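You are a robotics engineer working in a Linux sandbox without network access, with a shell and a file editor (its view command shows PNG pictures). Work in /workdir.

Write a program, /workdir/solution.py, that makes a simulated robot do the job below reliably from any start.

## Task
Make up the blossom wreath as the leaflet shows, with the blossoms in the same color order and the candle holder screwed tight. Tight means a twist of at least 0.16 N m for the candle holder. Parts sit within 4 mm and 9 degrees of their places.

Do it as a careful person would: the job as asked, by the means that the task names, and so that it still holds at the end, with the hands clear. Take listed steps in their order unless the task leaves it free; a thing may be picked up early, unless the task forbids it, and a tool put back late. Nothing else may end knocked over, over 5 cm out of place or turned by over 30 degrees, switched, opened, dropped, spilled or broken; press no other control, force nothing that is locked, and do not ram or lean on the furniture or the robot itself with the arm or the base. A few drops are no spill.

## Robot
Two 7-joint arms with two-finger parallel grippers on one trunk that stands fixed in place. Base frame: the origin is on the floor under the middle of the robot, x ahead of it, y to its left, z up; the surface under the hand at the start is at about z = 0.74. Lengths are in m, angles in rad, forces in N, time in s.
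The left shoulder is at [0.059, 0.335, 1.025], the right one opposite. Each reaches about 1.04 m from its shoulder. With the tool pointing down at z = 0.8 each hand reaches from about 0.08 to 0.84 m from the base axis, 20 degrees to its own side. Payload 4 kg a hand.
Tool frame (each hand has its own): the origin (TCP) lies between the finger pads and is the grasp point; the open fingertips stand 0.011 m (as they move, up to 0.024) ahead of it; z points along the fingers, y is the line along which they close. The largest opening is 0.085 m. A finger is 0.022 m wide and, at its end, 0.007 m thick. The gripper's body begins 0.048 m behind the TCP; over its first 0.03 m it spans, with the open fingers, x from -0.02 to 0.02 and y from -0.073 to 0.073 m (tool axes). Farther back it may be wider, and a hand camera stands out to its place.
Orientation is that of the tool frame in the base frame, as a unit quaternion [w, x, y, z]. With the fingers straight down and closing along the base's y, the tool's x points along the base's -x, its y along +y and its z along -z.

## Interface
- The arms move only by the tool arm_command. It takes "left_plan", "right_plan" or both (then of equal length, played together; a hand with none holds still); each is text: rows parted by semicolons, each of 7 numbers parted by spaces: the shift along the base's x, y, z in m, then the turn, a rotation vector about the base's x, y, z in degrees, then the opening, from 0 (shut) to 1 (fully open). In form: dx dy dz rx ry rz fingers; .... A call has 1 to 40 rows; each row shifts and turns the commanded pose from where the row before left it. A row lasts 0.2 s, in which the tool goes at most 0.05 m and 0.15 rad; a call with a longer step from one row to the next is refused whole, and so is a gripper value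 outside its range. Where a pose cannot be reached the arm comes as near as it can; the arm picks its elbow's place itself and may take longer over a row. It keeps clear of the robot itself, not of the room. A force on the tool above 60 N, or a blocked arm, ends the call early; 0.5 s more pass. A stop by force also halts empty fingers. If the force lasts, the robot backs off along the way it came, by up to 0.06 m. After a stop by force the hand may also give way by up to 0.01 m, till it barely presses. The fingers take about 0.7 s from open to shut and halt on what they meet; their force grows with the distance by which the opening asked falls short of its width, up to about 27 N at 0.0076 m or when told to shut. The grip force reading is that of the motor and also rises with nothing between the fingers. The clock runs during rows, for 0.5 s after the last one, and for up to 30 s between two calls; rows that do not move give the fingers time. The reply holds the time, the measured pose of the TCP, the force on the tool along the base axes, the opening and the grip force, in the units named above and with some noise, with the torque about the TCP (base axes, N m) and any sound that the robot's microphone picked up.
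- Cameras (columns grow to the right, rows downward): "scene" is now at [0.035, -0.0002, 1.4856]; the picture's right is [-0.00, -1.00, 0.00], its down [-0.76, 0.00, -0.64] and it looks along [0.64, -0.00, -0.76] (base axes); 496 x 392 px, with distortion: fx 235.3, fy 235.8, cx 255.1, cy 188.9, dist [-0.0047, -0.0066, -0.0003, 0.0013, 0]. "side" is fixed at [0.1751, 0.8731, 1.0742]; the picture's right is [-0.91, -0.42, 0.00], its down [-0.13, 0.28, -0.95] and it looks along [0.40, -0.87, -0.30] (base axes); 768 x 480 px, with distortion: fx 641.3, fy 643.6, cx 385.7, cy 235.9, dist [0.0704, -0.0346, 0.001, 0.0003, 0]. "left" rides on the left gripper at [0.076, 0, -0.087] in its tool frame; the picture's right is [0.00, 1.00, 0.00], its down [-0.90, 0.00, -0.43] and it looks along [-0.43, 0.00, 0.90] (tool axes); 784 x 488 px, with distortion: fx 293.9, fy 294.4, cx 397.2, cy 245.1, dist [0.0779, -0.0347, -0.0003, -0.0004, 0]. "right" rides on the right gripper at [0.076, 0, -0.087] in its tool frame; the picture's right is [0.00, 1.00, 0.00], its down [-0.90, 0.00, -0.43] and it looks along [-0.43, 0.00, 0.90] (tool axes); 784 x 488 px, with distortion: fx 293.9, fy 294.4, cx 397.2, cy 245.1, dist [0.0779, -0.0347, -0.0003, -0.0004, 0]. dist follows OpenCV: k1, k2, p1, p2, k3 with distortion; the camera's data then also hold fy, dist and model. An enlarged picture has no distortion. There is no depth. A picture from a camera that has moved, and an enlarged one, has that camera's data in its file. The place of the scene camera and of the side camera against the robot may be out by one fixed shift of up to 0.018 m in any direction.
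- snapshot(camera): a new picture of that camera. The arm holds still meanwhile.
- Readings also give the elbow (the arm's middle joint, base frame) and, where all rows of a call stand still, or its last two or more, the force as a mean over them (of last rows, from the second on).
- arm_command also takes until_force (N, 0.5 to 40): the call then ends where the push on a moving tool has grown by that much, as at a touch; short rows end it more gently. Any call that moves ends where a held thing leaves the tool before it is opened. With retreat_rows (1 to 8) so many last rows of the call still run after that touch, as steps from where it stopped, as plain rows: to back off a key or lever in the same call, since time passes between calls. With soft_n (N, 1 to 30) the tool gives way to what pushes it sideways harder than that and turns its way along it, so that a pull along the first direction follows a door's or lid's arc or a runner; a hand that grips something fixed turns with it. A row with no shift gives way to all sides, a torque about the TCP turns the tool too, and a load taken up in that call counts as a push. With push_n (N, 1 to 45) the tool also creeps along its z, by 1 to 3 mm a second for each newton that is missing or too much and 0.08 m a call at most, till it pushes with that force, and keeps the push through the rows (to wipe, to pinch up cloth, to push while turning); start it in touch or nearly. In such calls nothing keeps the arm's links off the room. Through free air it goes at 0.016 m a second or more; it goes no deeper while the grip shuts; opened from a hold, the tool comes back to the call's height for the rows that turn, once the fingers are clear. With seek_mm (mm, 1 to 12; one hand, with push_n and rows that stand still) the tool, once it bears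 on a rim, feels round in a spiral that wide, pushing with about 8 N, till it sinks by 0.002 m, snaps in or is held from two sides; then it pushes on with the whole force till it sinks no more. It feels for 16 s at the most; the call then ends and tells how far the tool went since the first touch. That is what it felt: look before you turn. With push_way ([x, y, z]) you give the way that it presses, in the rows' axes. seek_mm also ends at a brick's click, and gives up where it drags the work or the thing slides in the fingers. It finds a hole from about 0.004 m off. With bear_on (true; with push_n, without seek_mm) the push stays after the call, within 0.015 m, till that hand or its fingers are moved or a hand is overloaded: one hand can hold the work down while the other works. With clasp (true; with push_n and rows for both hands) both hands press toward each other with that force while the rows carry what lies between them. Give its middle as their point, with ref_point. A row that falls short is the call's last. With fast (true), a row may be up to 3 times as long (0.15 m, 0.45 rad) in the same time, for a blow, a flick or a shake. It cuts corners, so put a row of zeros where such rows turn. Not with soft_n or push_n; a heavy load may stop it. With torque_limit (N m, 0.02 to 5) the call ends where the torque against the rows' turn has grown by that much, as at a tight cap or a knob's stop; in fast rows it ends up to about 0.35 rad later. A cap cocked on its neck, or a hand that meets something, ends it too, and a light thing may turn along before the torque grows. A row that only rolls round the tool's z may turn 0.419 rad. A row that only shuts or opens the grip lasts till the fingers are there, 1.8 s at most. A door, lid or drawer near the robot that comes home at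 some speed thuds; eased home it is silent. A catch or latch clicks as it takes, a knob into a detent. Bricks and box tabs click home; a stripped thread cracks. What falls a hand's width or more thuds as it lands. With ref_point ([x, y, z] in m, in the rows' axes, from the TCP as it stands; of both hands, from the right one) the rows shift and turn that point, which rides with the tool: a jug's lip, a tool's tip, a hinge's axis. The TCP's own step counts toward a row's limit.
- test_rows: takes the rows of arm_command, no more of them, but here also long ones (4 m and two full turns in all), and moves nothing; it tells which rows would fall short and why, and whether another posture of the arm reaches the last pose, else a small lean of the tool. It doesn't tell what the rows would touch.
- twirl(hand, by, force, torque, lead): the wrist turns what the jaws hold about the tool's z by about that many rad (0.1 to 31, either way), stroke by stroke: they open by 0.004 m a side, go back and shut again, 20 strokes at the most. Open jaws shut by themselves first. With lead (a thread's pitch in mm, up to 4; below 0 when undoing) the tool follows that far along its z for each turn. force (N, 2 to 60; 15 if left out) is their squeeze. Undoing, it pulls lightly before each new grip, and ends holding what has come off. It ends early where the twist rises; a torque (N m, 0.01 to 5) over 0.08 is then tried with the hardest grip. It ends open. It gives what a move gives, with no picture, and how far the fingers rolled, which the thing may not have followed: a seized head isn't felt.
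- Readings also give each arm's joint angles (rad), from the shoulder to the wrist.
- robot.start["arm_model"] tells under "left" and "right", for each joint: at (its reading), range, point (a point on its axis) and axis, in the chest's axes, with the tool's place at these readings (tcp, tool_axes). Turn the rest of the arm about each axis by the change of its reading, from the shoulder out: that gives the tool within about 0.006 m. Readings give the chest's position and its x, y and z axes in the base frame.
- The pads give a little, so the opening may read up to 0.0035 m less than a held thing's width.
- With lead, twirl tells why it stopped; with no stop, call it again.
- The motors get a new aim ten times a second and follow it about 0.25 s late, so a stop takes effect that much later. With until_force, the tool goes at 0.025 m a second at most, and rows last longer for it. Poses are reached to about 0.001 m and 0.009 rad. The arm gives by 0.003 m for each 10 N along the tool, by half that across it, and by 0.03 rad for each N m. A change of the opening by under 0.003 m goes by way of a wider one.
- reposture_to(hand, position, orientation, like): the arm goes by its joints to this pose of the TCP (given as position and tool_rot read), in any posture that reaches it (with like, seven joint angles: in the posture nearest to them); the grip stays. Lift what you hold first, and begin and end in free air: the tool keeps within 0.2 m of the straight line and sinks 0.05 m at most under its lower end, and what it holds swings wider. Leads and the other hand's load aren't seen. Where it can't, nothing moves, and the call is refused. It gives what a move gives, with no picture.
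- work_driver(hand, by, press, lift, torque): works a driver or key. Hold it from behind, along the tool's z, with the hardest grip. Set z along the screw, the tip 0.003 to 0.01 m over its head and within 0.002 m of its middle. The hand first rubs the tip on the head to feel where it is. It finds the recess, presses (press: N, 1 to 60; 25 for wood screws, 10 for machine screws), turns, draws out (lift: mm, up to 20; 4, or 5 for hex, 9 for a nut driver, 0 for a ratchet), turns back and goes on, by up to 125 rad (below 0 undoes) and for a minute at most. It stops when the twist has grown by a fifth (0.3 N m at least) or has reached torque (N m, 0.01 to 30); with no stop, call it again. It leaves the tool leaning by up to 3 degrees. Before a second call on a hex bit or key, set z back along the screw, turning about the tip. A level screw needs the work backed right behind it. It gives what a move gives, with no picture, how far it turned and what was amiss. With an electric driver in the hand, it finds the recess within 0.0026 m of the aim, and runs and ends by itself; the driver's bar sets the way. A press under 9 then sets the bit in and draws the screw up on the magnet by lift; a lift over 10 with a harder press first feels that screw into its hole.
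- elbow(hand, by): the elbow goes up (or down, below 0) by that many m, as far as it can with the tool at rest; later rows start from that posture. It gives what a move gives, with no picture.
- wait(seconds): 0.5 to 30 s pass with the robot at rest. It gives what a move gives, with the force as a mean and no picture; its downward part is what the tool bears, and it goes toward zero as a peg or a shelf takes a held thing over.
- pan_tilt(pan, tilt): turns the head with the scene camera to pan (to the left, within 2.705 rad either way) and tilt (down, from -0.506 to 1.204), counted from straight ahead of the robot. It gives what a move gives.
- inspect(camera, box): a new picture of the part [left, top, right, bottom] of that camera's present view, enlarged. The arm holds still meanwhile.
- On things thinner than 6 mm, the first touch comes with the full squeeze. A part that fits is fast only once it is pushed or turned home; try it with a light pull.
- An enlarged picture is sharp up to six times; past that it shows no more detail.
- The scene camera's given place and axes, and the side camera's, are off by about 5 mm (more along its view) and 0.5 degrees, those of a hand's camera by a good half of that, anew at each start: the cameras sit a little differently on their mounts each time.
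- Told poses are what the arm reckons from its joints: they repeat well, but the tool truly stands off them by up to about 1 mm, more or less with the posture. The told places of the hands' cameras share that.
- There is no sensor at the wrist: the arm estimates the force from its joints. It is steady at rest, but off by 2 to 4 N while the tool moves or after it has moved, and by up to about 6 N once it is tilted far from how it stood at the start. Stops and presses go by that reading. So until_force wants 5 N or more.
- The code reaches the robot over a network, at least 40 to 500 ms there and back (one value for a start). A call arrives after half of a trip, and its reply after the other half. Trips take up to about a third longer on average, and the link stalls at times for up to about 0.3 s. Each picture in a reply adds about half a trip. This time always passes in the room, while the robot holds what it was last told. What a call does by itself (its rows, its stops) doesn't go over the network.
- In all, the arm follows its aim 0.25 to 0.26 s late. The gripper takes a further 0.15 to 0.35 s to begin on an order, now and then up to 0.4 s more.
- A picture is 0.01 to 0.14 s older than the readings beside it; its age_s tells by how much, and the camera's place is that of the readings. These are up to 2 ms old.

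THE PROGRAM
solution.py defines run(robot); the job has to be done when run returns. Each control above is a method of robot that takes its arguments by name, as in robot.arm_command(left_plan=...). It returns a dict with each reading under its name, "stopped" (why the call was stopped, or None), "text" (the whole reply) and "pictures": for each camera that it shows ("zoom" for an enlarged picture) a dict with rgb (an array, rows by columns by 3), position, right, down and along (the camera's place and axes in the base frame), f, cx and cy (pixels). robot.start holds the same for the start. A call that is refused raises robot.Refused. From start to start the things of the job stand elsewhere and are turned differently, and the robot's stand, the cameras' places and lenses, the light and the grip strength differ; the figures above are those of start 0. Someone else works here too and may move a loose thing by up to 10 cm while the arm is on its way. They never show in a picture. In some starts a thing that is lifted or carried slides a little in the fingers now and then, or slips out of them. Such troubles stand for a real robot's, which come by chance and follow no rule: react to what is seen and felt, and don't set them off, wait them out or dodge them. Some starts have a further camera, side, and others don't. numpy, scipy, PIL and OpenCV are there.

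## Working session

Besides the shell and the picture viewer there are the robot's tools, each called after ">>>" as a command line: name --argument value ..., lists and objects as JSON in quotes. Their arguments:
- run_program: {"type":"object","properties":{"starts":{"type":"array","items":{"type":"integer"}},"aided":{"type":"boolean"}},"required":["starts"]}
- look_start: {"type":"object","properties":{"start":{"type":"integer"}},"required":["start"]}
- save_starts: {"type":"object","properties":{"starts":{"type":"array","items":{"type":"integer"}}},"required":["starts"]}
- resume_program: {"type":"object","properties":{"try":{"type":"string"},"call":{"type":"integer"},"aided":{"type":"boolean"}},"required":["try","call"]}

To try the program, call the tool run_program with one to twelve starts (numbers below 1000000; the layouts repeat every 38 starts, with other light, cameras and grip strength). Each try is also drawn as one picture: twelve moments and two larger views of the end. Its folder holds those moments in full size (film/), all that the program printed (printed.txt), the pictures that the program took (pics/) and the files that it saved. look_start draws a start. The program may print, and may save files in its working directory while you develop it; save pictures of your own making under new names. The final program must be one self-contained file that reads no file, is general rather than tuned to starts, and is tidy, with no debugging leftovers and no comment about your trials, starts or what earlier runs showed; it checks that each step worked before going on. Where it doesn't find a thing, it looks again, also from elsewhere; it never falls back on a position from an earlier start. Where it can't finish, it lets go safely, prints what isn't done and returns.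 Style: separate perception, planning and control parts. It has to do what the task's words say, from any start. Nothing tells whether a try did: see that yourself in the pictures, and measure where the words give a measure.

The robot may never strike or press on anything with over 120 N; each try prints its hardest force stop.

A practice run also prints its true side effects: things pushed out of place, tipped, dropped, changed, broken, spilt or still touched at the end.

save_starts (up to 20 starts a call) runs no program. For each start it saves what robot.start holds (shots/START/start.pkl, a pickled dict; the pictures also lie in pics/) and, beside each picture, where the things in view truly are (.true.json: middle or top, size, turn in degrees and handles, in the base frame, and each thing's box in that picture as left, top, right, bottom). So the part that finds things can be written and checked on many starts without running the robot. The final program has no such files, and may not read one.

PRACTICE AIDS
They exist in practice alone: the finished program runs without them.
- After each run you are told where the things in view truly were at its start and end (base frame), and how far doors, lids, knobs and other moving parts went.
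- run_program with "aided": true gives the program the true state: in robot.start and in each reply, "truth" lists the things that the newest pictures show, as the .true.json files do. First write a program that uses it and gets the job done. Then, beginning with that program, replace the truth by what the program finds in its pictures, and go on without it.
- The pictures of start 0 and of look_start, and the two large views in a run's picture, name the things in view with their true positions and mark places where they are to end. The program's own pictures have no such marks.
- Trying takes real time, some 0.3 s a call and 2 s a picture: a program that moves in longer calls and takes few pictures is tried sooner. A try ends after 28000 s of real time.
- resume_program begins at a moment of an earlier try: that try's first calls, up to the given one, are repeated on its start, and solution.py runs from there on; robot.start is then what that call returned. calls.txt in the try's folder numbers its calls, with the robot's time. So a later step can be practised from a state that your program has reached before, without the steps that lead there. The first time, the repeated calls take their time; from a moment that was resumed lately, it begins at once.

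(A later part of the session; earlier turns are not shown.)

```bash
cd /workdir && ls && wc -l src/*.py dev/*.py && cat build.sh && cat src/00_head.py src/10_shapes.py
```

```text
__pycache__
build.sh
data
dev
mont.py
pics
runs
shots
solution.py
src
start0
v
   112 src/00_head.py
   233 src/10_shapes.py
   272 src/20_vision.py
    43 src/25_base.py
   269 src/30_finding.py
    39 src/35_leaflet.py
    36 src/37_terrain.py
    46 src/38_closeup.py
    89 src/40_kinematics.py
    96 src/45_paths.py
   216 src/50_plan.py
   122 src/60_arm.py
   238 src/70_hand.py
   146 src/80_job.py
    71 dev/cal0.py
    35 dev/collect.py
    38 dev/common.py
    10 dev/exp2.py
    22 dev/exp_pin.py
    17 dev/find_test.py
    43 dev/geo1.py
    43 dev/geo2.py
    51 dev/geo3.py
    63 dev/hook.py
    32 dev/lib0.py
     7 dev/show.py
    20 dev/t.py
    11 dev/t2.py
    14 dev/tip_test.py
  2434 total
#!/bin/bash
# usage: build.sh [extra python lines]
cd /workdir; for f in runs/*/state.pkl; do [ -f $f ] && cp -n $f data/state$(dirname $f | sed 's/.*start//').pkl; done
for f in src/*.py; do cat $f; echo; echo; done | sed -e :a -e '/^\n*$/{$d;N;ba' -e '}' > solution.py
if [ "$1" != final ]; then cat dev/hook.py >> solution.py; printf '%s\n' "$@" >> solution.py; fi
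python -m py_compile solution.py
"""Makes up the blossom wreath kit with a two-armed robot.

The file has five parts: geometry helpers, the kit's shapes, perception,
planning and control. Lengths are in m, angles in rad, poses are 4 x 4 matrices.
"""
from copy import copy
from dataclasses import dataclass
from functools import lru_cache
from itertools import combinations, islice

import cv2
import numpy as np
from scipy.optimize import least_squares
from scipy.spatial.transform import Rotation

# =============================================================================
# Geometry helpers
# =============================================================================

MM = 0.001
DEG = np.pi / 180
UP = np.array([0.0, 0.0, 1.0])


def unit(v):
    v = np.asarray(v, float)
    return v / np.maximum(np.linalg.norm(v, axis=-1, keepdims=True), 1e-12)


def turn(rotvec):
    return cv2.Rodrigues(np.array(rotvec, float))[0]


def rotvec(rotation):
    return Rotation.from_matrix(rotation).as_rotvec()


def make_pose(position=(0, 0, 0), rotation=np.eye(3)):
    pose = np.eye(4)
    pose[:3, :3], pose[:3, 3] = rotation, position
    return pose


def inverse(pose):
    return make_pose(-pose[:3, :3].T @ pose[:3, 3], pose[:3, :3].T)


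def apply(pose, points):
    return np.asarray(points) @ pose[:3, :3].T + pose[:3, 3]


def shifted(pose, shift):
    return make_pose(pose[:3, 3] + shift, pose[:3, :3])


def nudged(pose, step):
    """The pose shifted by step[:3] and turned about its origin by step[3:]."""
    return make_pose(pose[:3, 3] + step[:3], turn(step[3:]) @ pose[:3, :3])


def step_between(start, end):
    return np.r_[end[:3, 3] - start[:3, 3], rotvec(end[:3, :3] @ start[:3, :3].T)]


def spun(pose, angle):
    """The pose turned about its own z."""
    return pose @ make_pose(rotation=turn(UP * angle))


def heading(angle):
    angle = np.asarray(angle, float)
    return np.stack([np.cos(angle), np.sin(angle), np.zeros_like(angle)], -1)


def azimuth(v):
    return np.arctan2(v[1], v[0])


def wrap(angle, period=2 * np.pi):
    return (angle + period / 2) % period - period / 2


def angle_between(a, b):
    return np.arctan2(np.linalg.norm(np.cross(a, b)), np.dot(a, b))


def swing(a, b):
    """The least rotation that takes direction a to direction b."""
    return turn(unit(np.cross(a, b) + [1e-11, 0, 0]) * angle_between(a, b))


def tilt_of(pose):
    return angle_between(pose[:3, 2], UP)


def levelled(pose):
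    return make_pose(pose[:3, 3], swing(pose[:3, 2], UP) @ pose[:3, :3])


def roll_between(start, end):
    """The turn about a pose's z that is left once that axis is swung into place."""
    rest = (swing(start[:3, 2], end[:3, 2]) @ start[:3, :3]).T @ end[:3, :3]
    return np.arctan2(rest[1, 0], rest[0, 0])


def flat_distance(a, b):
    return np.linalg.norm((np.asarray(a) - b)[..., :2], axis=-1)


def pointing_down(yaw):
    """Tool axes with the fingers down and the hand camera toward yaw."""
    return np.c_[heading(yaw), heading(yaw - np.pi / 2), -UP]
# =============================================================================
# The kit's shapes
#
# contours(eye) gives, in the shape's own frame, points on its edges, their
# tangents and whether each is seen from eye. faint is the contrast at which
# one of its edges counts half, hulls are point sets whose convex hulls
# together cover the shape, and skin are points that show the shape's colour.
# =============================================================================


def joined(pieces):
    return tuple(np.concatenate(column) for column in zip(*pieces))


def arc(radius, z, count, start=0.0, end=2 * np.pi):
    angles = start + (np.arange(count) + 0.5) / count * (end - start)
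    return radius * heading(angles) + z * UP, heading(angles + np.pi / 2)


def line(start, end, count):
    shares = (np.arange(count)[:, None] + 0.5) / count
    return start + shares * (end - start), np.tile(unit(end - start), (count, 1))


class Turned:
    """A solid of revolution, in mm.

    bands are its slices (z0, z1, outer radius at z0 and at z1, inner radius),
    the main one first; rims are the circles (radius, z) that show as edges.
    """

    def __init__(self, bands, rims, spacing=2.0, faint=0.06, opaque=True):
        self.bands, self.spacing = np.array(bands) * MM, spacing * MM
        self.skin = arc(0.8 * self.bands[0, 2], self.bands[0, :2].mean(), 24)[0]
        self.rim_z, self.rim_radii = self.bands[0, 1], [r for r in self.bands[0, 3:] if r]
        self.rims = joined(arc(r * MM, z * MM, int(2 * np.pi * r / spacing) + 1) for r, z in rims)
        self.faint, self.opaque = faint, opaque
        self.radius, self.height = self.bands[:, 2:4].max(), self.bands[:, 1].max()
        self.hulls = [np.r_[arc(r0, z0, 16)[0], arc(r1, z1, 16)[0]] for z0, z1, r0, r1, _ in self.bands]

    def contours(self, eye):
        pieces = [self.rims]
        for z0, z1, r0, r1, _ in self.bands:
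            cosine = (r0 + (r1 - r0) * (eye[2] - z0) / (z1 - z0)) / (np.hypot(*eye[:2]) + 1e-9)
            for side in (-1, 1):
                way = heading(azimuth(eye) + side * np.arccos(np.clip(cosine, -1, 1)))
                points, tangents = line(r0 * way + z0 * UP, r1 * way + z1 * UP,
                                        int((z1 - z0) / self.spacing + 0.5))
                pieces.append((points, tangents * (abs(cosine) < 0.9)))
        points, tangents = joined(pieces)
        return points, tangents, tangents.any(1) & ~self.hides(points, eye)

    def hides(self, points, eye):
        hidden = np.zeros(len(points), bool)
        if self.opaque:
            steps = np.linspace(0.15, 1, 24) ** 2 * np.hypot(2 * self.radius, self.height)
            way = points[:, None] + unit(eye - points)[:, None] * steps[:, None]
            r, z = np.hypot(way[..., 0], way[..., 1]), way[..., 2]
            for z0, z1, r0, r1, inner in self.bands:
                outer = r0 + (r1 - r0) * (z - z0) / (z1 - z0)
                hidden |= np.any((z > z0) & (z < z1) & (r >= inner) & (r < outer - 0.03 * MM), 1)
        return hidden


class Pick(Turned):
    """A stem and a knob with a crown of petals or leaves between them.

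    crown is a list of closed or open polylines along the crown's outer edge.
    """

    def __init__(self, bands, rims, crown):
        super().__init__(bands, rims, spacing=1.2, faint=0.08)
        self.edge = np.concatenate(crown)
        self.rims = joined([(self.edge, np.concatenate([unit(np.gradient(c, axis=0)) for c in crown])), self.rims])
        self.rim_z, self.rim_radii = self.edge[:, 2].mean(), [flat_distance(self.edge, 0).mean()]
        self.reach = flat_distance(self.edge, 0).max()
        self.hulls += [np.r_[c, [self.bands[2, 1] * UP]] for c in crown]
        self.skin = self.edge[::4] * [0.75, 0.75, 1]

    def contours(self, eye):
        points, tangents, seen = super().contours(eye)
        share = (self.rim_z - points[:, 2]) / (eye[2] - points[:, 2] + 1e-9)
        behind = (share > 0) & (flat_distance(points + share[:, None] * (eye - points), 0) < self.reach)
        behind[:len(self.edge)] = False
        return points, tangents, seen & ~behind


class Wire:
    """A shape whose contours are seen from anywhere above it."""

    faint = 0.08

    def __init__(self, pieces, hulls=(), skin=()):
        self.points, self.tangents = joined(pieces)
        self.hulls, self.skin = hulls, skin

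    def contours(self, eye):
        return self.points, self.tangents, np.ones(len(self.points), bool)


class Group:
    """Shapes that stand in fixed poses against each other."""

    faint = 0.08

    def __init__(self, members):
        self.members = members

    def contours(self, eye):
        pieces = []
        for shape, pose in self.members:
            points, tangents, seen = shape.contours(apply(inverse(pose), eye))
            pieces.append((apply(pose, points), tangents @ pose[:3, :3].T, seen))
        return joined(pieces)


BASE_RADIUS, BASE_THICKNESS = 135 * MM, 14 * MM
RING_INNER, RING_MIDDLE, RING_HEIGHT = 92 * MM, 113.5 * MM, 18 * MM
STEM_LENGTH = 16 * MM

# The edge of a blossom's petals, every 3 degrees: its radius and its height, in mm.
PETAL_RADII = (
    25.7, 26.4, 26.7, 26.6, 26.5, 26.3, 26.4, 26.4, 26.3, 26.2, 25.8, 25.1, 24.8, 25.7, 26.2,
    26.5, 26.6, 26.7, 26.7, 26.7, 26.9, 27.0, 26.7, 26.4, 26.1, 26.9, 27.1, 26.9, 26.6, 26.4,
    26.4, 26.4, 26.4, 26.2, 25.8, 25.2, 24.5, 25.3, 25.6, 25.8, 25.9, 25.9, 25.8, 26.0, 26.1,
    26.0, 25.9, 25.3, 25.2, 25.8, 26.0, 25.9, 25.9, 25.8, 25.8, 25.8, 25.7, 25.5, 25.4, 24.9,
    24.1, 24.8, 25.4, 25.8, 25.9, 26.0, 26.0, 26.0, 26.1, 26.2, 26.2, 25.9, 25.5, 25.4, 26.0,
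    26.2, 26.1, 26.0, 26.0, 25.9, 26.1, 26.0, 25.9, 25.5, 25.0, 24.8, 25.5, 25.9, 26.2, 26.3,
    26.3, 26.3, 26.4, 26.5, 26.6, 26.4, 25.9, 25.5, 26.2, 26.4, 26.5, 26.4, 26.2, 26.2, 26.3,
    26.2, 26.0, 25.7, 25.3, 25.6, 26.0, 26.3, 26.4, 26.4, 26.4, 26.4, 26.6, 26.6, 26.5, 26.0,
)
PETAL_HEIGHTS = (
    32.2, 32.9, 33.0, 32.7, 32.3, 32.0, 32.3, 32.3, 32.4, 32.5, 32.5, 32.3, 31.5, 31.7, 32.0,
    32.0, 32.2, 32.2, 32.4, 32.5, 32.7, 32.5, 32.1, 31.6, 31.7, 31.7, 32.6, 33.2, 33.2, 33.1,
    33.2, 33.3, 33.3, 33.3, 33.2, 33.0, 32.5, 31.2, 31.4, 31.5, 31.6, 31.6, 31.7, 31.6, 31.3,
    31.4, 31.7, 32.2, 32.5, 32.8, 32.7, 32.3, 31.9, 31.9, 32.0, 32.2, 32.4, 32.5, 32.3, 32.2,
    32.0, 30.8, 30.9, 31.0, 31.1, 31.2, 31.3, 31.2, 31.2, 31.2, 31.6, 32.1, 32.4, 32.5, 32.5,
    32.1, 31.8, 31.8, 32.0, 32.1, 32.2, 32.3, 32.4, 32.4, 32.3, 31.0, 30.9, 31.1, 31.2, 31.3,
    31.4, 31.5, 31.5, 31.3, 31.4, 31.9, 32.2, 32.5, 32.7, 32.4, 32.1, 31.9, 31.9, 32.1, 32.2,
    32.3, 32.3, 32.3, 31.5, 31.4, 31.7, 31.8, 32.0, 32.0, 32.1, 32.1, 31.7, 31.3, 31.5, 31.8,
)
# Half of a leaf's edge from stalk to tip (x, y, z), and the five leaves' lengths, in mm.
LEAF_EDGE = ((11, 4.2, 19.8), (13, 6.1, 20.2), (16, 8.2, 20.9), (19, 9.4, 21.5), (22, 9.7, 21.9), (25, 9.2, 22.1),
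             (28, 7.6, 22.0), (31, 5.2, 21.7), (34, 1.7, 21.1), (34.7, 0.0, 20.8))
LEAF_LENGTHS = (35.8, 34.8, 34.7, 34.7, 35.4)


def quarter_shape():
    """A ring quarter: the origin is under its middle eyelet, x points outward."""
    top = RING_HEIGHT * UP - RING_MIDDLE * heading(0)
    pieces = [arc(RING_INNER, 0, 36, -44 * DEG, 44 * DEG), arc(BASE_RADIUS, 0, 44, -44 * DEG, 44 * DEG)]
    pieces += [line(RING_INNER * way, BASE_RADIUS * way, 10) for way in heading([-44.53 * DEG, 44.53 * DEG])]
    holes = [(-15, 4.4), (15, 4.4)] + [(angle, radius) for angle in (-30, 0, 30) for radius in (3.05, 6.0)]
    for angle, radius in holes:
        points, tangents = arc(radius * MM, 0, 16)
        pieces.append((points + RING_MIDDLE * heading(angle * DEG), tangents))
    hulls = [np.array([top + r * heading((start + a) * DEG) - z * UP
                       for r in (RING_INNER, BASE_RADIUS) for a in (0, 7.5, 15) for z in (0, RING_HEIGHT)])
             for start in range(-45, 45, 15)]
    skin = np.concatenate([arc(RING_MIDDLE + r * MM, 0, 14, -43 * DEG, 43 * DEG)[0] for r in (-15, 15)])
    return Wire([(points + top, tangents) for points, tangents in pieces], hulls, skin + top)


def leaf_edges():
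    half = np.array([np.interp(np.linspace(0, 9, 16), range(10), column) for column in zip(*LEAF_EDGE)]).T
    leaf = np.r_[half[:-1] * [1, -1, 1], half[::-1]] * MM
    return [leaf * [length / LEAF_EDGE[-1][0], 1, 1] @ turn(UP * k * 72 * DEG).T
            for k, length in enumerate(LEAF_LENGTHS)]


def petal_edge():
    return (heading(np.arange(120) * 3 * DEG) * np.c_[PETAL_RADII].T + np.outer(PETAL_HEIGHTS, UP)) * MM


STEM = [(0, 2, 1.8, 2.9, 0), (2, 16, 2.9, 2.9, 0)]
SHAPES = {
    "quarter": quarter_shape(),
    "dish": Turned([(0, 12.2, 30.1, 30.1, 27), (0, 2.7, 27.1, 27.1, 4)],
                   [(29.5, 12.5), (27.6, 12.5), (30.1, 0.4), (27, 2.7), (4.1, 2.7)]),
    "holder": Turned([(15.2, 33, 21.1, 21.1, 18), (11.2, 15.2, 11, 21.1, 0), (0, 11.2, 11, 11, 0)],
                     [(20.45, 33.4), (18.65, 33.4), (21.1, 15.2), (18, 15.2), (11, 11.2), (11, 0.3)]),
    "candle": Turned([(0, 58.5, 17, 17, 0), (58.5, 60, 17, 16, 0), (60, 68, 2, 4.4, 0), (68, 80, 4.4, 0.5, 0)],
                     [(17, 1), (16, 60)]),
    "glass": Turned([(0, 114, 26.2, 26.2, 23.2)], [(26.2, 114), (23.2, 114), (26.2, 0), (23.2, 0)],
                    faint=0.03, opaque=False),
    "leaf": Pick(STEM + [(16, 20, 8, 8, 0), (20, 24, 5.5, 6.85, 0), (24, 34, 6.85, 6.85, 0), (34, 38, 6.85, 4, 0)],
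                 [(4, 38), (8, 20), (1.8, 0)], leaf_edges()),
    "blossom": Pick(STEM + [(16, 26, 8, 8, 0), (28, 41, 6.2, 6.2, 0), (41, 44, 6.2, 4, 0)],
                    [(4, 44), (1.8, 0)], [petal_edge()]),
}
PEG = Turned([(0, 14.4, 4, 4, 0), (14.4, 17.4, 4, 2.4, 0)], [(4, 0), (2.4, 17.4)])
STUD = Turned([(0, 11, 3, 3, 0), (11, 13, 3, 2, 0)], [(3, 0), (2, 13)])
BASE_RIM = Wire([arc(BASE_RADIUS, -1.6 * MM, 100)])


def peg_poses(quarter):
    """Poses on the base, whose origin is the middle of its top face."""
    return [make_pose(RING_MIDDLE * heading((90 * quarter + angle) * DEG)) for angle in (30, 60)]


BARE_BASE = Group([(BASE_RIM, np.eye(4)), (STUD, np.eye(4))]
                  + [(PEG, pose) for quarter in range(4) for pose in peg_poses(quarter)])

WIDEST = 85 * MM


def fingertip_depth(opening):
    """How far ahead of the TCP the fingertips stand; they swing on an arc."""
    return np.sqrt((57.15 * MM) ** 2 - (opening / 2 - 5.8 * MM) ** 2) - 33 * MM


def box_corners(low, high):
    return np.stack(np.meshgrid(*zip(low, high)), -1).reshape(-1, 3)


def finger_hulls(opening):
    """The pads, the finger ends and the links behind them, in the tool frame."""
    y, tip = opening / 2 / MM, fingertip_depth(opening) / MM
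    hulls = [box_corners((-11.5, y, tip - 38), (11.5, y + 7.5, tip)),
             np.r_[box_corners((-8, y + 7, tip - 4), (8, y + 9, tip - 3)),
                   box_corners((-14, y + 4, tip - 48), (14, y + 20, tip - 36))],
             np.r_[box_corners((-19, y + 3, tip - 60), (19, y + 31, tip - 42)),
                   box_corners((-20, 6, -85), (20, 52 + y / 2, -65))]]
    return [hull * [MM, side * MM, MM] for hull in hulls for side in (-1, 1)]


# The palm, the wrist, the camera on its bracket and the two housings on the wrist.
PALM = box_corners((-37, -40, -150), (37, 40, -62)) * MM
HAND_HULLS = [PALM,
              box_corners((-44, -44, -350), (44, 44, -150)) * MM,
              box_corners((30, -20, -125), (103, 20, -77)) * MM,
              box_corners((30, -47, -170), (80, 47, -135)) * MM,
              box_corners((-56, -20, -120), (-30, 20, -75)) * MM]
```

```bash
cd /workdir && cat src/20_vision.py src/25_base.py
```

```text
# =============================================================================
# Perception: pictures and the fitting of shapes to their edges
# =============================================================================


class View:
    """A picture with the pose of its camera and a mask of what is clear in it.

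    balance is the hue that this camera sees in the base's wood; hues count from there.
    """

    def __init__(self, picture, pose, balance=0.0):
        self.rgb = np.ascontiguousarray(picture["rgb"])
        self.focal = np.array([picture["f"], picture.get("fy", picture["f"])])
        self.middle = np.array([picture["cx"], picture["cy"]]) - 0.5
        self.dist = picture.get("dist")
        self.pose, self.balance = pose, balance
        self.clear = np.pad(np.ones(np.array(self.rgb.shape[:2]) - 6, np.uint8), 3)
        self.smoothed = {}

    @property
    def eye(self):
        return self.pose[:3, 3]

    def project(self, points):
        local = (points - self.eye) @ self.pose[:3, :3]
        flat = local[..., :2] / np.maximum(local[..., 2:], 1e-4)
        if self.dist is not None:
            k1, k2, p1, p2, k3 = self.dist
            x, y = np.moveaxis(np.clip(flat, -3, 3), -1, 0)
            r2 = np.minimum(x * x + y * y, 2.8)
            radial = 1 + r2 * (k1 + r2 * (k2 + r2 * k3))
            flat = np.stack([x * radial + 2 * p1 * x * y + p2 * (r2 + 2 * x * x),
                             y * radial + 2 * p2 * x * y + p1 * (r2 + 2 * y * y)], -1)
        return flat * self.focal + self.middle

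    def rays(self, pixels):
        flat = (np.asarray(pixels, float) - self.middle) / self.focal
        if self.dist is not None:
            flat = cv2.undistortPoints(flat.reshape(-1, 1, 2), np.eye(3),
                                       np.asarray(self.dist)).reshape(flat.shape)
        return unit(np.concatenate([flat, np.ones_like(flat[..., :1])], -1) @ self.pose[:3, :3].T)

    def at_height(self, pixels, z):
        rays = self.rays(pixels)
        return self.eye + rays * (z - self.eye[2]) / np.minimum(rays[..., 2:], -1e-3)

    def pixel_size(self, point):
        return max((point - self.eye) @ self.pose[:3, 2], 0.01) / self.focal[0]

    def without(self, hulls):
        """The same view with whatever the hulls cover masked out."""
        view = copy(self)
        view.clear = self.clear.copy()
        for hull in hulls:
            corners = cv2.convexHull(np.clip(self.project(hull), -2e4, 2e4).astype(np.int32))
            cv2.fillConvexPoly(view.clear, corners, 0)
            cv2.polylines(view.clear, [corners], True, 0, 5)
        return view

    def shows(self, points):
        return sample(self.clear, self.project(points)) > 0

    def colours(self, pixels, blur=0.7):
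        blur = round(blur, 1)
        if blur not in self.smoothed:
            self.smoothed[blur] = cv2.GaussianBlur(self.rgb, (0, 0), blur)
        return sample(self.smoothed[blur], pixels).astype(np.float32)

    def hues(self, points):
        """Log ratios of red and of blue to green."""
        light = np.log(self.colours(self.project(points), 1.0) + 5)
        return light[..., ::2] - light[..., 1:2] - self.balance


def told_pose(picture):
    axes = np.c_[picture["right"], picture["down"], picture["along"]]
    return make_pose(picture["position"], turn(rotvec(axes)))


def sample(image, pixels):
    """Reads an image between its pixels, for an array of places of any shape."""
    count = pixels.size // 2
    grid = np.zeros((-(-max(count, 1) // 1024) * 1024, 2), np.float32)
    grid[:count] = np.clip(pixels.reshape(-1, 2), -1e4, 1e4)
    values = cv2.remap(image, grid.reshape(-1, 1024, 2), None, cv2.INTER_LINEAR,
                       borderMode=cv2.BORDER_REPLICATE)
    return values.reshape(len(grid), -1)[:count].reshape(pixels.shape[:-1] + image.shape[2:])


def contrast(a, b):
    """How much two colours differ; a change of hue counts for more than one of light."""
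    red, green, blue = np.moveaxis(a - b, -1, 0)
    return np.sqrt((red + green + blue) ** 2 / 9 + (red - green) ** 2 + (green - blue) ** 2 + (blue - red) ** 2)


@dataclass
class Edges:
    """Edges of one picture that were matched to points of a shape's contours."""
    view: View
    index: np.ndarray
    points: np.ndarray
    pixels: np.ndarray
    normals: np.ndarray
    weights: np.ndarray

    def misses(self, pose):
        return ((self.view.project(apply(pose, self.points)) - self.pixels) * self.normals).sum(1)

    def slopes(self, pose):
        """How the misses change as the pose is nudged."""
        places = apply(pose, self.points)
        moves = (self.view.project(places + 1e-5 * np.eye(3)[:, None]) - self.view.project(places)) / 1e-5
        by_shift = (moves * self.normals).sum(-1).T
        return np.c_[by_shift, np.cross(places - pose[:3, 3], by_shift)]


def outline(view, shape, pose):
    """The seen contour points of a shape, with their pixels and normals."""
    points, tangents, seen = shape.contours(apply(inverse(pose), view.eye))
    index = np.flatnonzero(seen & view.shows(apply(pose, points)))
    pixels = view.project(apply(pose, points[index]))
    along = unit(view.project(apply(pose, points[index] + 1e-5 * tangents[index])) - pixels)
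    return index, points[index], pixels, along[:, ::-1] * [1, -1]


def edge_profiles(view, pixels, normals, offsets, faint):
    """Contrast, and edge strength from 0 to 1, at even offsets along each normal."""
    step = offsets[1] - offsets[0]
    across = np.r_[offsets[0] - step, offsets, offsets[-1] + step]
    places = pixels[:, None] + across[:, None] * normals[:, None]
    aside = 1.5 * step * (normals[:, None, ::-1] * [1, -1])
    left, middle, right = (view.colours(places + k * aside, 0.7 * step) for k in (-1, 0, 1))
    mean = (left + middle + right) / 3
    strength = contrast(mean[:, 2:], mean[:, :-2])
    slant = contrast(left[:, 1:-1], right[:, 1:-1])
    floor = faint * (mean[:, 1:-1].mean(-1) + 40)
    return strength, strength ** 2 / (strength ** 2 + 2 * slant ** 2 + floor ** 2)


def match_edges(view, shape, pose, reach):
    """For each seen contour point, the likeliest edge within reach."""
    index, points, pixels, normals = outline(view, shape, pose)
    span = max(reach / view.pixel_size(pose[:3, 3]), 2.5)
    step = 2.0 ** max(0, np.ceil(np.log2(span / 14)))
    offsets = np.arange(-np.ceil(span / step) - 1, np.ceil(span / step) + 2) * step
    raw, strength = edge_profiles(view, pixels, normals, offsets, shape.faint)
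    before, here, after = raw[:, :-2], raw[:, 1:-1], raw[:, 2:]
    merit = strength[:, 1:-1] * ((here >= before) & (here > after))
    nearness = np.exp(-(offsets[1:-1] / span) ** 2)
    best = np.arange(len(index)), (merit * here ** 0.25 * nearness).argmax(1)
    bend = np.minimum(before[best] - 2 * here[best] + after[best], -1e-9)
    offset = offsets[1:-1][best[1]] + step * np.clip((before[best] - after[best]) / (2 * bend), -1, 1)
    return Edges(view, index, points, pixels + offset[:, None] * normals, normals, merit[best])


@dataclass
class Fit:
    """A fitted pose; support is the share of the contour that lies on edges."""
    pose: np.ndarray
    support: float


def stiffness(shifts, turns, axes=np.eye(3), lever=np.zeros(3)):
    """A prior for a pose, from its likely shifts along and turns about given axes.

    The turns go round the point that lies lever from the pose's origin.
    """
    moves = np.kron(np.eye(2), axes.T)
    moves[:3, 3:] = axes.T @ np.cross(lever, np.eye(3))
    likely = np.r_[np.broadcast_to(shifts, 3), np.broadcast_to(turns, 3)]
    return moves.T @ np.diag(likely ** -2.0) @ moves


def fit_pose(shape, pose, views, prior, reaches=(3 * MM, 1.5 * MM, 0.8 * MM, 0.5 * MM), anchor=None):
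    """Moves a shape till its contours lie on the pictures' edges."""
    anchor = pose if anchor is None else anchor
    for reach in reaches:
        matches = [match_edges(view, shape, pose, reach) for view in views]
        slopes = [m.slopes(pose) for m in matches]
        for softness in (0.6, 0.4, 0.25, 0.25):
            normal, pull = prior.copy(), prior @ step_between(pose, anchor)
            for m, slope in zip(matches, slopes):
                size = m.view.pixel_size(pose[:3, 3])
                miss = m.misses(pose)
                weight = m.weights / (1 + (miss / max(softness * reach / size, 0.7)) ** 2) ** 2
                weight /= max(1.0, 0.25 * MM / size) ** 2
                normal += slope.T @ (slope * weight[:, None])
                pull -= slope.T @ (weight * miss)
            pose = nudged(pose, np.linalg.solve(normal, pull))
    return Fit(pose, edge_support(matches, pose))


def edge_support(matches, pose):
    hits = [m.weights * np.exp(-(m.misses(pose) / max(1.2, 0.3 * MM / m.view.pixel_size(pose[:3, 3]))) ** 2)
            for m in matches]
    hits = np.concatenate(hits)
    return hits.sum() / max(len(hits), 30)


def edge_scores(view, shape, reference, poses, coarseness):
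    """How well a shape's contours lie on edges in each of many poses near a reference.

    Gives the summed edge strength and the number of points seen, for each pose.
    Edges that all run one way count for less.
    """
    points, tangents, seen = shape.contours(apply(inverse(reference), view.eye))
    ends = np.stack([points[seen], points[seen] + 1e-4 * tangents[seen]])[:, ::max(1, seen.sum() // 100)]
    placed = ends[:, None] @ poses[:, :3, :3].transpose(0, 2, 1) + poses[:, None, :3, 3]
    pixels, ahead = view.project(placed)
    along = unit(ahead - pixels)
    blur = 2 ** (np.round(2 * np.log2(max(0.7, coarseness / view.pixel_size(reference[:3, 3])))) / 2)
    across = 1.3 * blur * along[..., ::-1] * [1, -1]
    a, b, c, d = view.colours(pixels + np.stack([across, -across, 1.3 * blur * along, -1.3 * blur * along]), blur)
    strength, slant = contrast(a, b) ** 2, contrast(c, d) ** 2
    floor = (2 * shape.faint * ((a + b).mean(-1) / 2 + 40)) ** 2
    shown = sample(view.clear, pixels) > 0
    hits = shown * strength / (strength + 6 * slant + floor)
    one_way = abs((hits * (along[..., 0] + 1j * along[..., 1]) ** 2).sum(1))
    return hits.sum(1) - 0.6 * one_way, shown.sum(1)


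def grid(*axes):
    return np.stack(np.meshgrid(*axes, indexing="ij"), -1).reshape(-1, len(axes))


def spread(half, step):
    count = int(np.ceil(half / step - 1e-9))
    return np.arange(-count, count + 1) * step


def pose_scores(shape, reference, poses, views, coarseness):
    total, count = np.sum([edge_scores(view, shape, reference, poses, coarseness) for view in views], 0)
    return total / (count + 40)


def variants(pose, steps):
    """The pose nudged by each of many steps."""
    poses = np.tile(pose, (len(steps), 1, 1))
    poses[:, :3, 3] += steps[:, :3]
    poses[:, :3, :3] = Rotation.from_rotvec(steps[:, 3:]).as_matrix() @ pose[:3, :3]
    return poses


def best_shift(shape, pose, views, shifts, coarseness):
    """The best of the pose's shifted copies."""
    poses = variants(pose, np.pad(shifts, ((0, 0), (0, 3))))
    scores = pose_scores(shape, pose, poses, views, coarseness)
    return Fit(poses[scores.argmax()], scores.max())


def home_in(shape, pose, views, prior, coarseness=2 * MM, count=300):
    """Fits a shape that may be as far off as the prior allows.

    Trial poses are drawn round the best of the last ones, on ever finer edges.
    """
    random = np.random.default_rng(0)
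    middle, scatter = np.zeros(6), np.linalg.inv(prior)
    for grain in np.geomspace(coarseness, 0.5 * MM, 7):
        steps = middle + random.standard_normal((count, 6)) @ np.linalg.cholesky(scatter).T
        scores = pose_scores(shape, nudged(pose, middle), variants(pose, steps), views, grain)
        best = steps[np.argsort(-scores)[:count // 12]]
        middle, scatter = best.mean(0), 0.8 * np.cov(best.T) + 0.15 * scatter
    return fit_pose(shape, nudged(pose, middle), views, prior, (1.5 * MM, 0.8 * MM, 0.5 * MM), anchor=pose)


def best_of(fits):
    return max(fits, key=lambda fit: fit.support)


def ranked(fits):
    return sorted(fits, key=lambda fit: -fit.support)
# =============================================================================
# Perception: the wreath base, and the cameras' calibration on it
# =============================================================================


def find_base(views, height):
    """The base's place, roughly and without its turn, by its round edge."""
    shifts = grid(spread(0.06, 0.012), spread(0.06, 0.012), [0])
    tiles = grid(np.arange(0.25, 0.8, 0.13), spread(0.39, 0.13), [height])
    rough = best_of(best_shift(BASE_RIM, make_pose(tile), views, shifts, 7 * MM) for tile in tiles)
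    return best_shift(BASE_RIM, rough.pose, views, shifts / 4, 5 * MM)


def fit_bare_base(view, rough):
    """The pose of the base in one view, from a place that is up to a few cm off."""
    shifts = grid(spread(0.03, 0.005), spread(0.03, 0.005), spread(0.024, 0.008))
    pose = best_shift(BASE_RIM, rough, [view], shifts, 3 * MM).pose
    pose = fit_pose(BASE_RIM, pose, [view], stiffness(0.02, 1e-4), (6 * MM, 3 * MM, 2 * MM)).pose
    angles = np.arange(-45, 45, 0.5) * DEG
    pegs = np.array([p[:3, 3] + z * UP for k in range(4) for p in peg_poses(k) for z in (4 * MM, 12 * MM)])
    places = np.array([apply(spun(pose, angle), pegs) for angle in angles])
    shown = view.shows(places)
    light = np.log(view.colours(view.project(places), 2 * MM / view.pixel_size(pose[:3, 3]))[..., 1] + 10)
    pose = spun(pose, angles[((light * shown).sum(1) / np.maximum(shown.sum(1), 1)).argmin()])
    return fit_pose(BARE_BASE, pose, [view], stiffness(0.02, 0.05), (4 * MM, 3 * MM, 2 * MM, MM, MM))


def calibrate(tools, views, bases, mount):
    """The camera's pose on the tool, and the base's pose, from views of the bare base."""
    matches = [match_edges(view, BARE_BASE, base, MM) for view, base in zip(views, bases)]

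    def misses(x):
        errors = [x[:6] / 0.01, x[12:] / np.resize([1e-4] * 3 + [7e-4] * 3, len(x) - 12)]
        for tool, edges, slack in zip(tools, matches, x[12:].reshape(-1, 6)):
            edges.view.pose = nudged(tool, slack) @ nudged(mount, x[:6])
            errors.append(edges.misses(nudged(bases[0], x[6:12])) * np.sqrt(edges.weights))
        return np.concatenate(errors)

    for edges, base in zip(matches, bases):
        on_rim = edges.index < len(BASE_RIM.points)
        edges.weights = edges.weights * np.where(on_rim, 0.05, 1) / (1 + edges.misses(base) ** 2) ** 2
    x = least_squares(misses, np.zeros(12 + 6 * len(views)), x_scale=MM).x
    return nudged(mount, x[:6]), nudged(bases[0], x[6:12])
```

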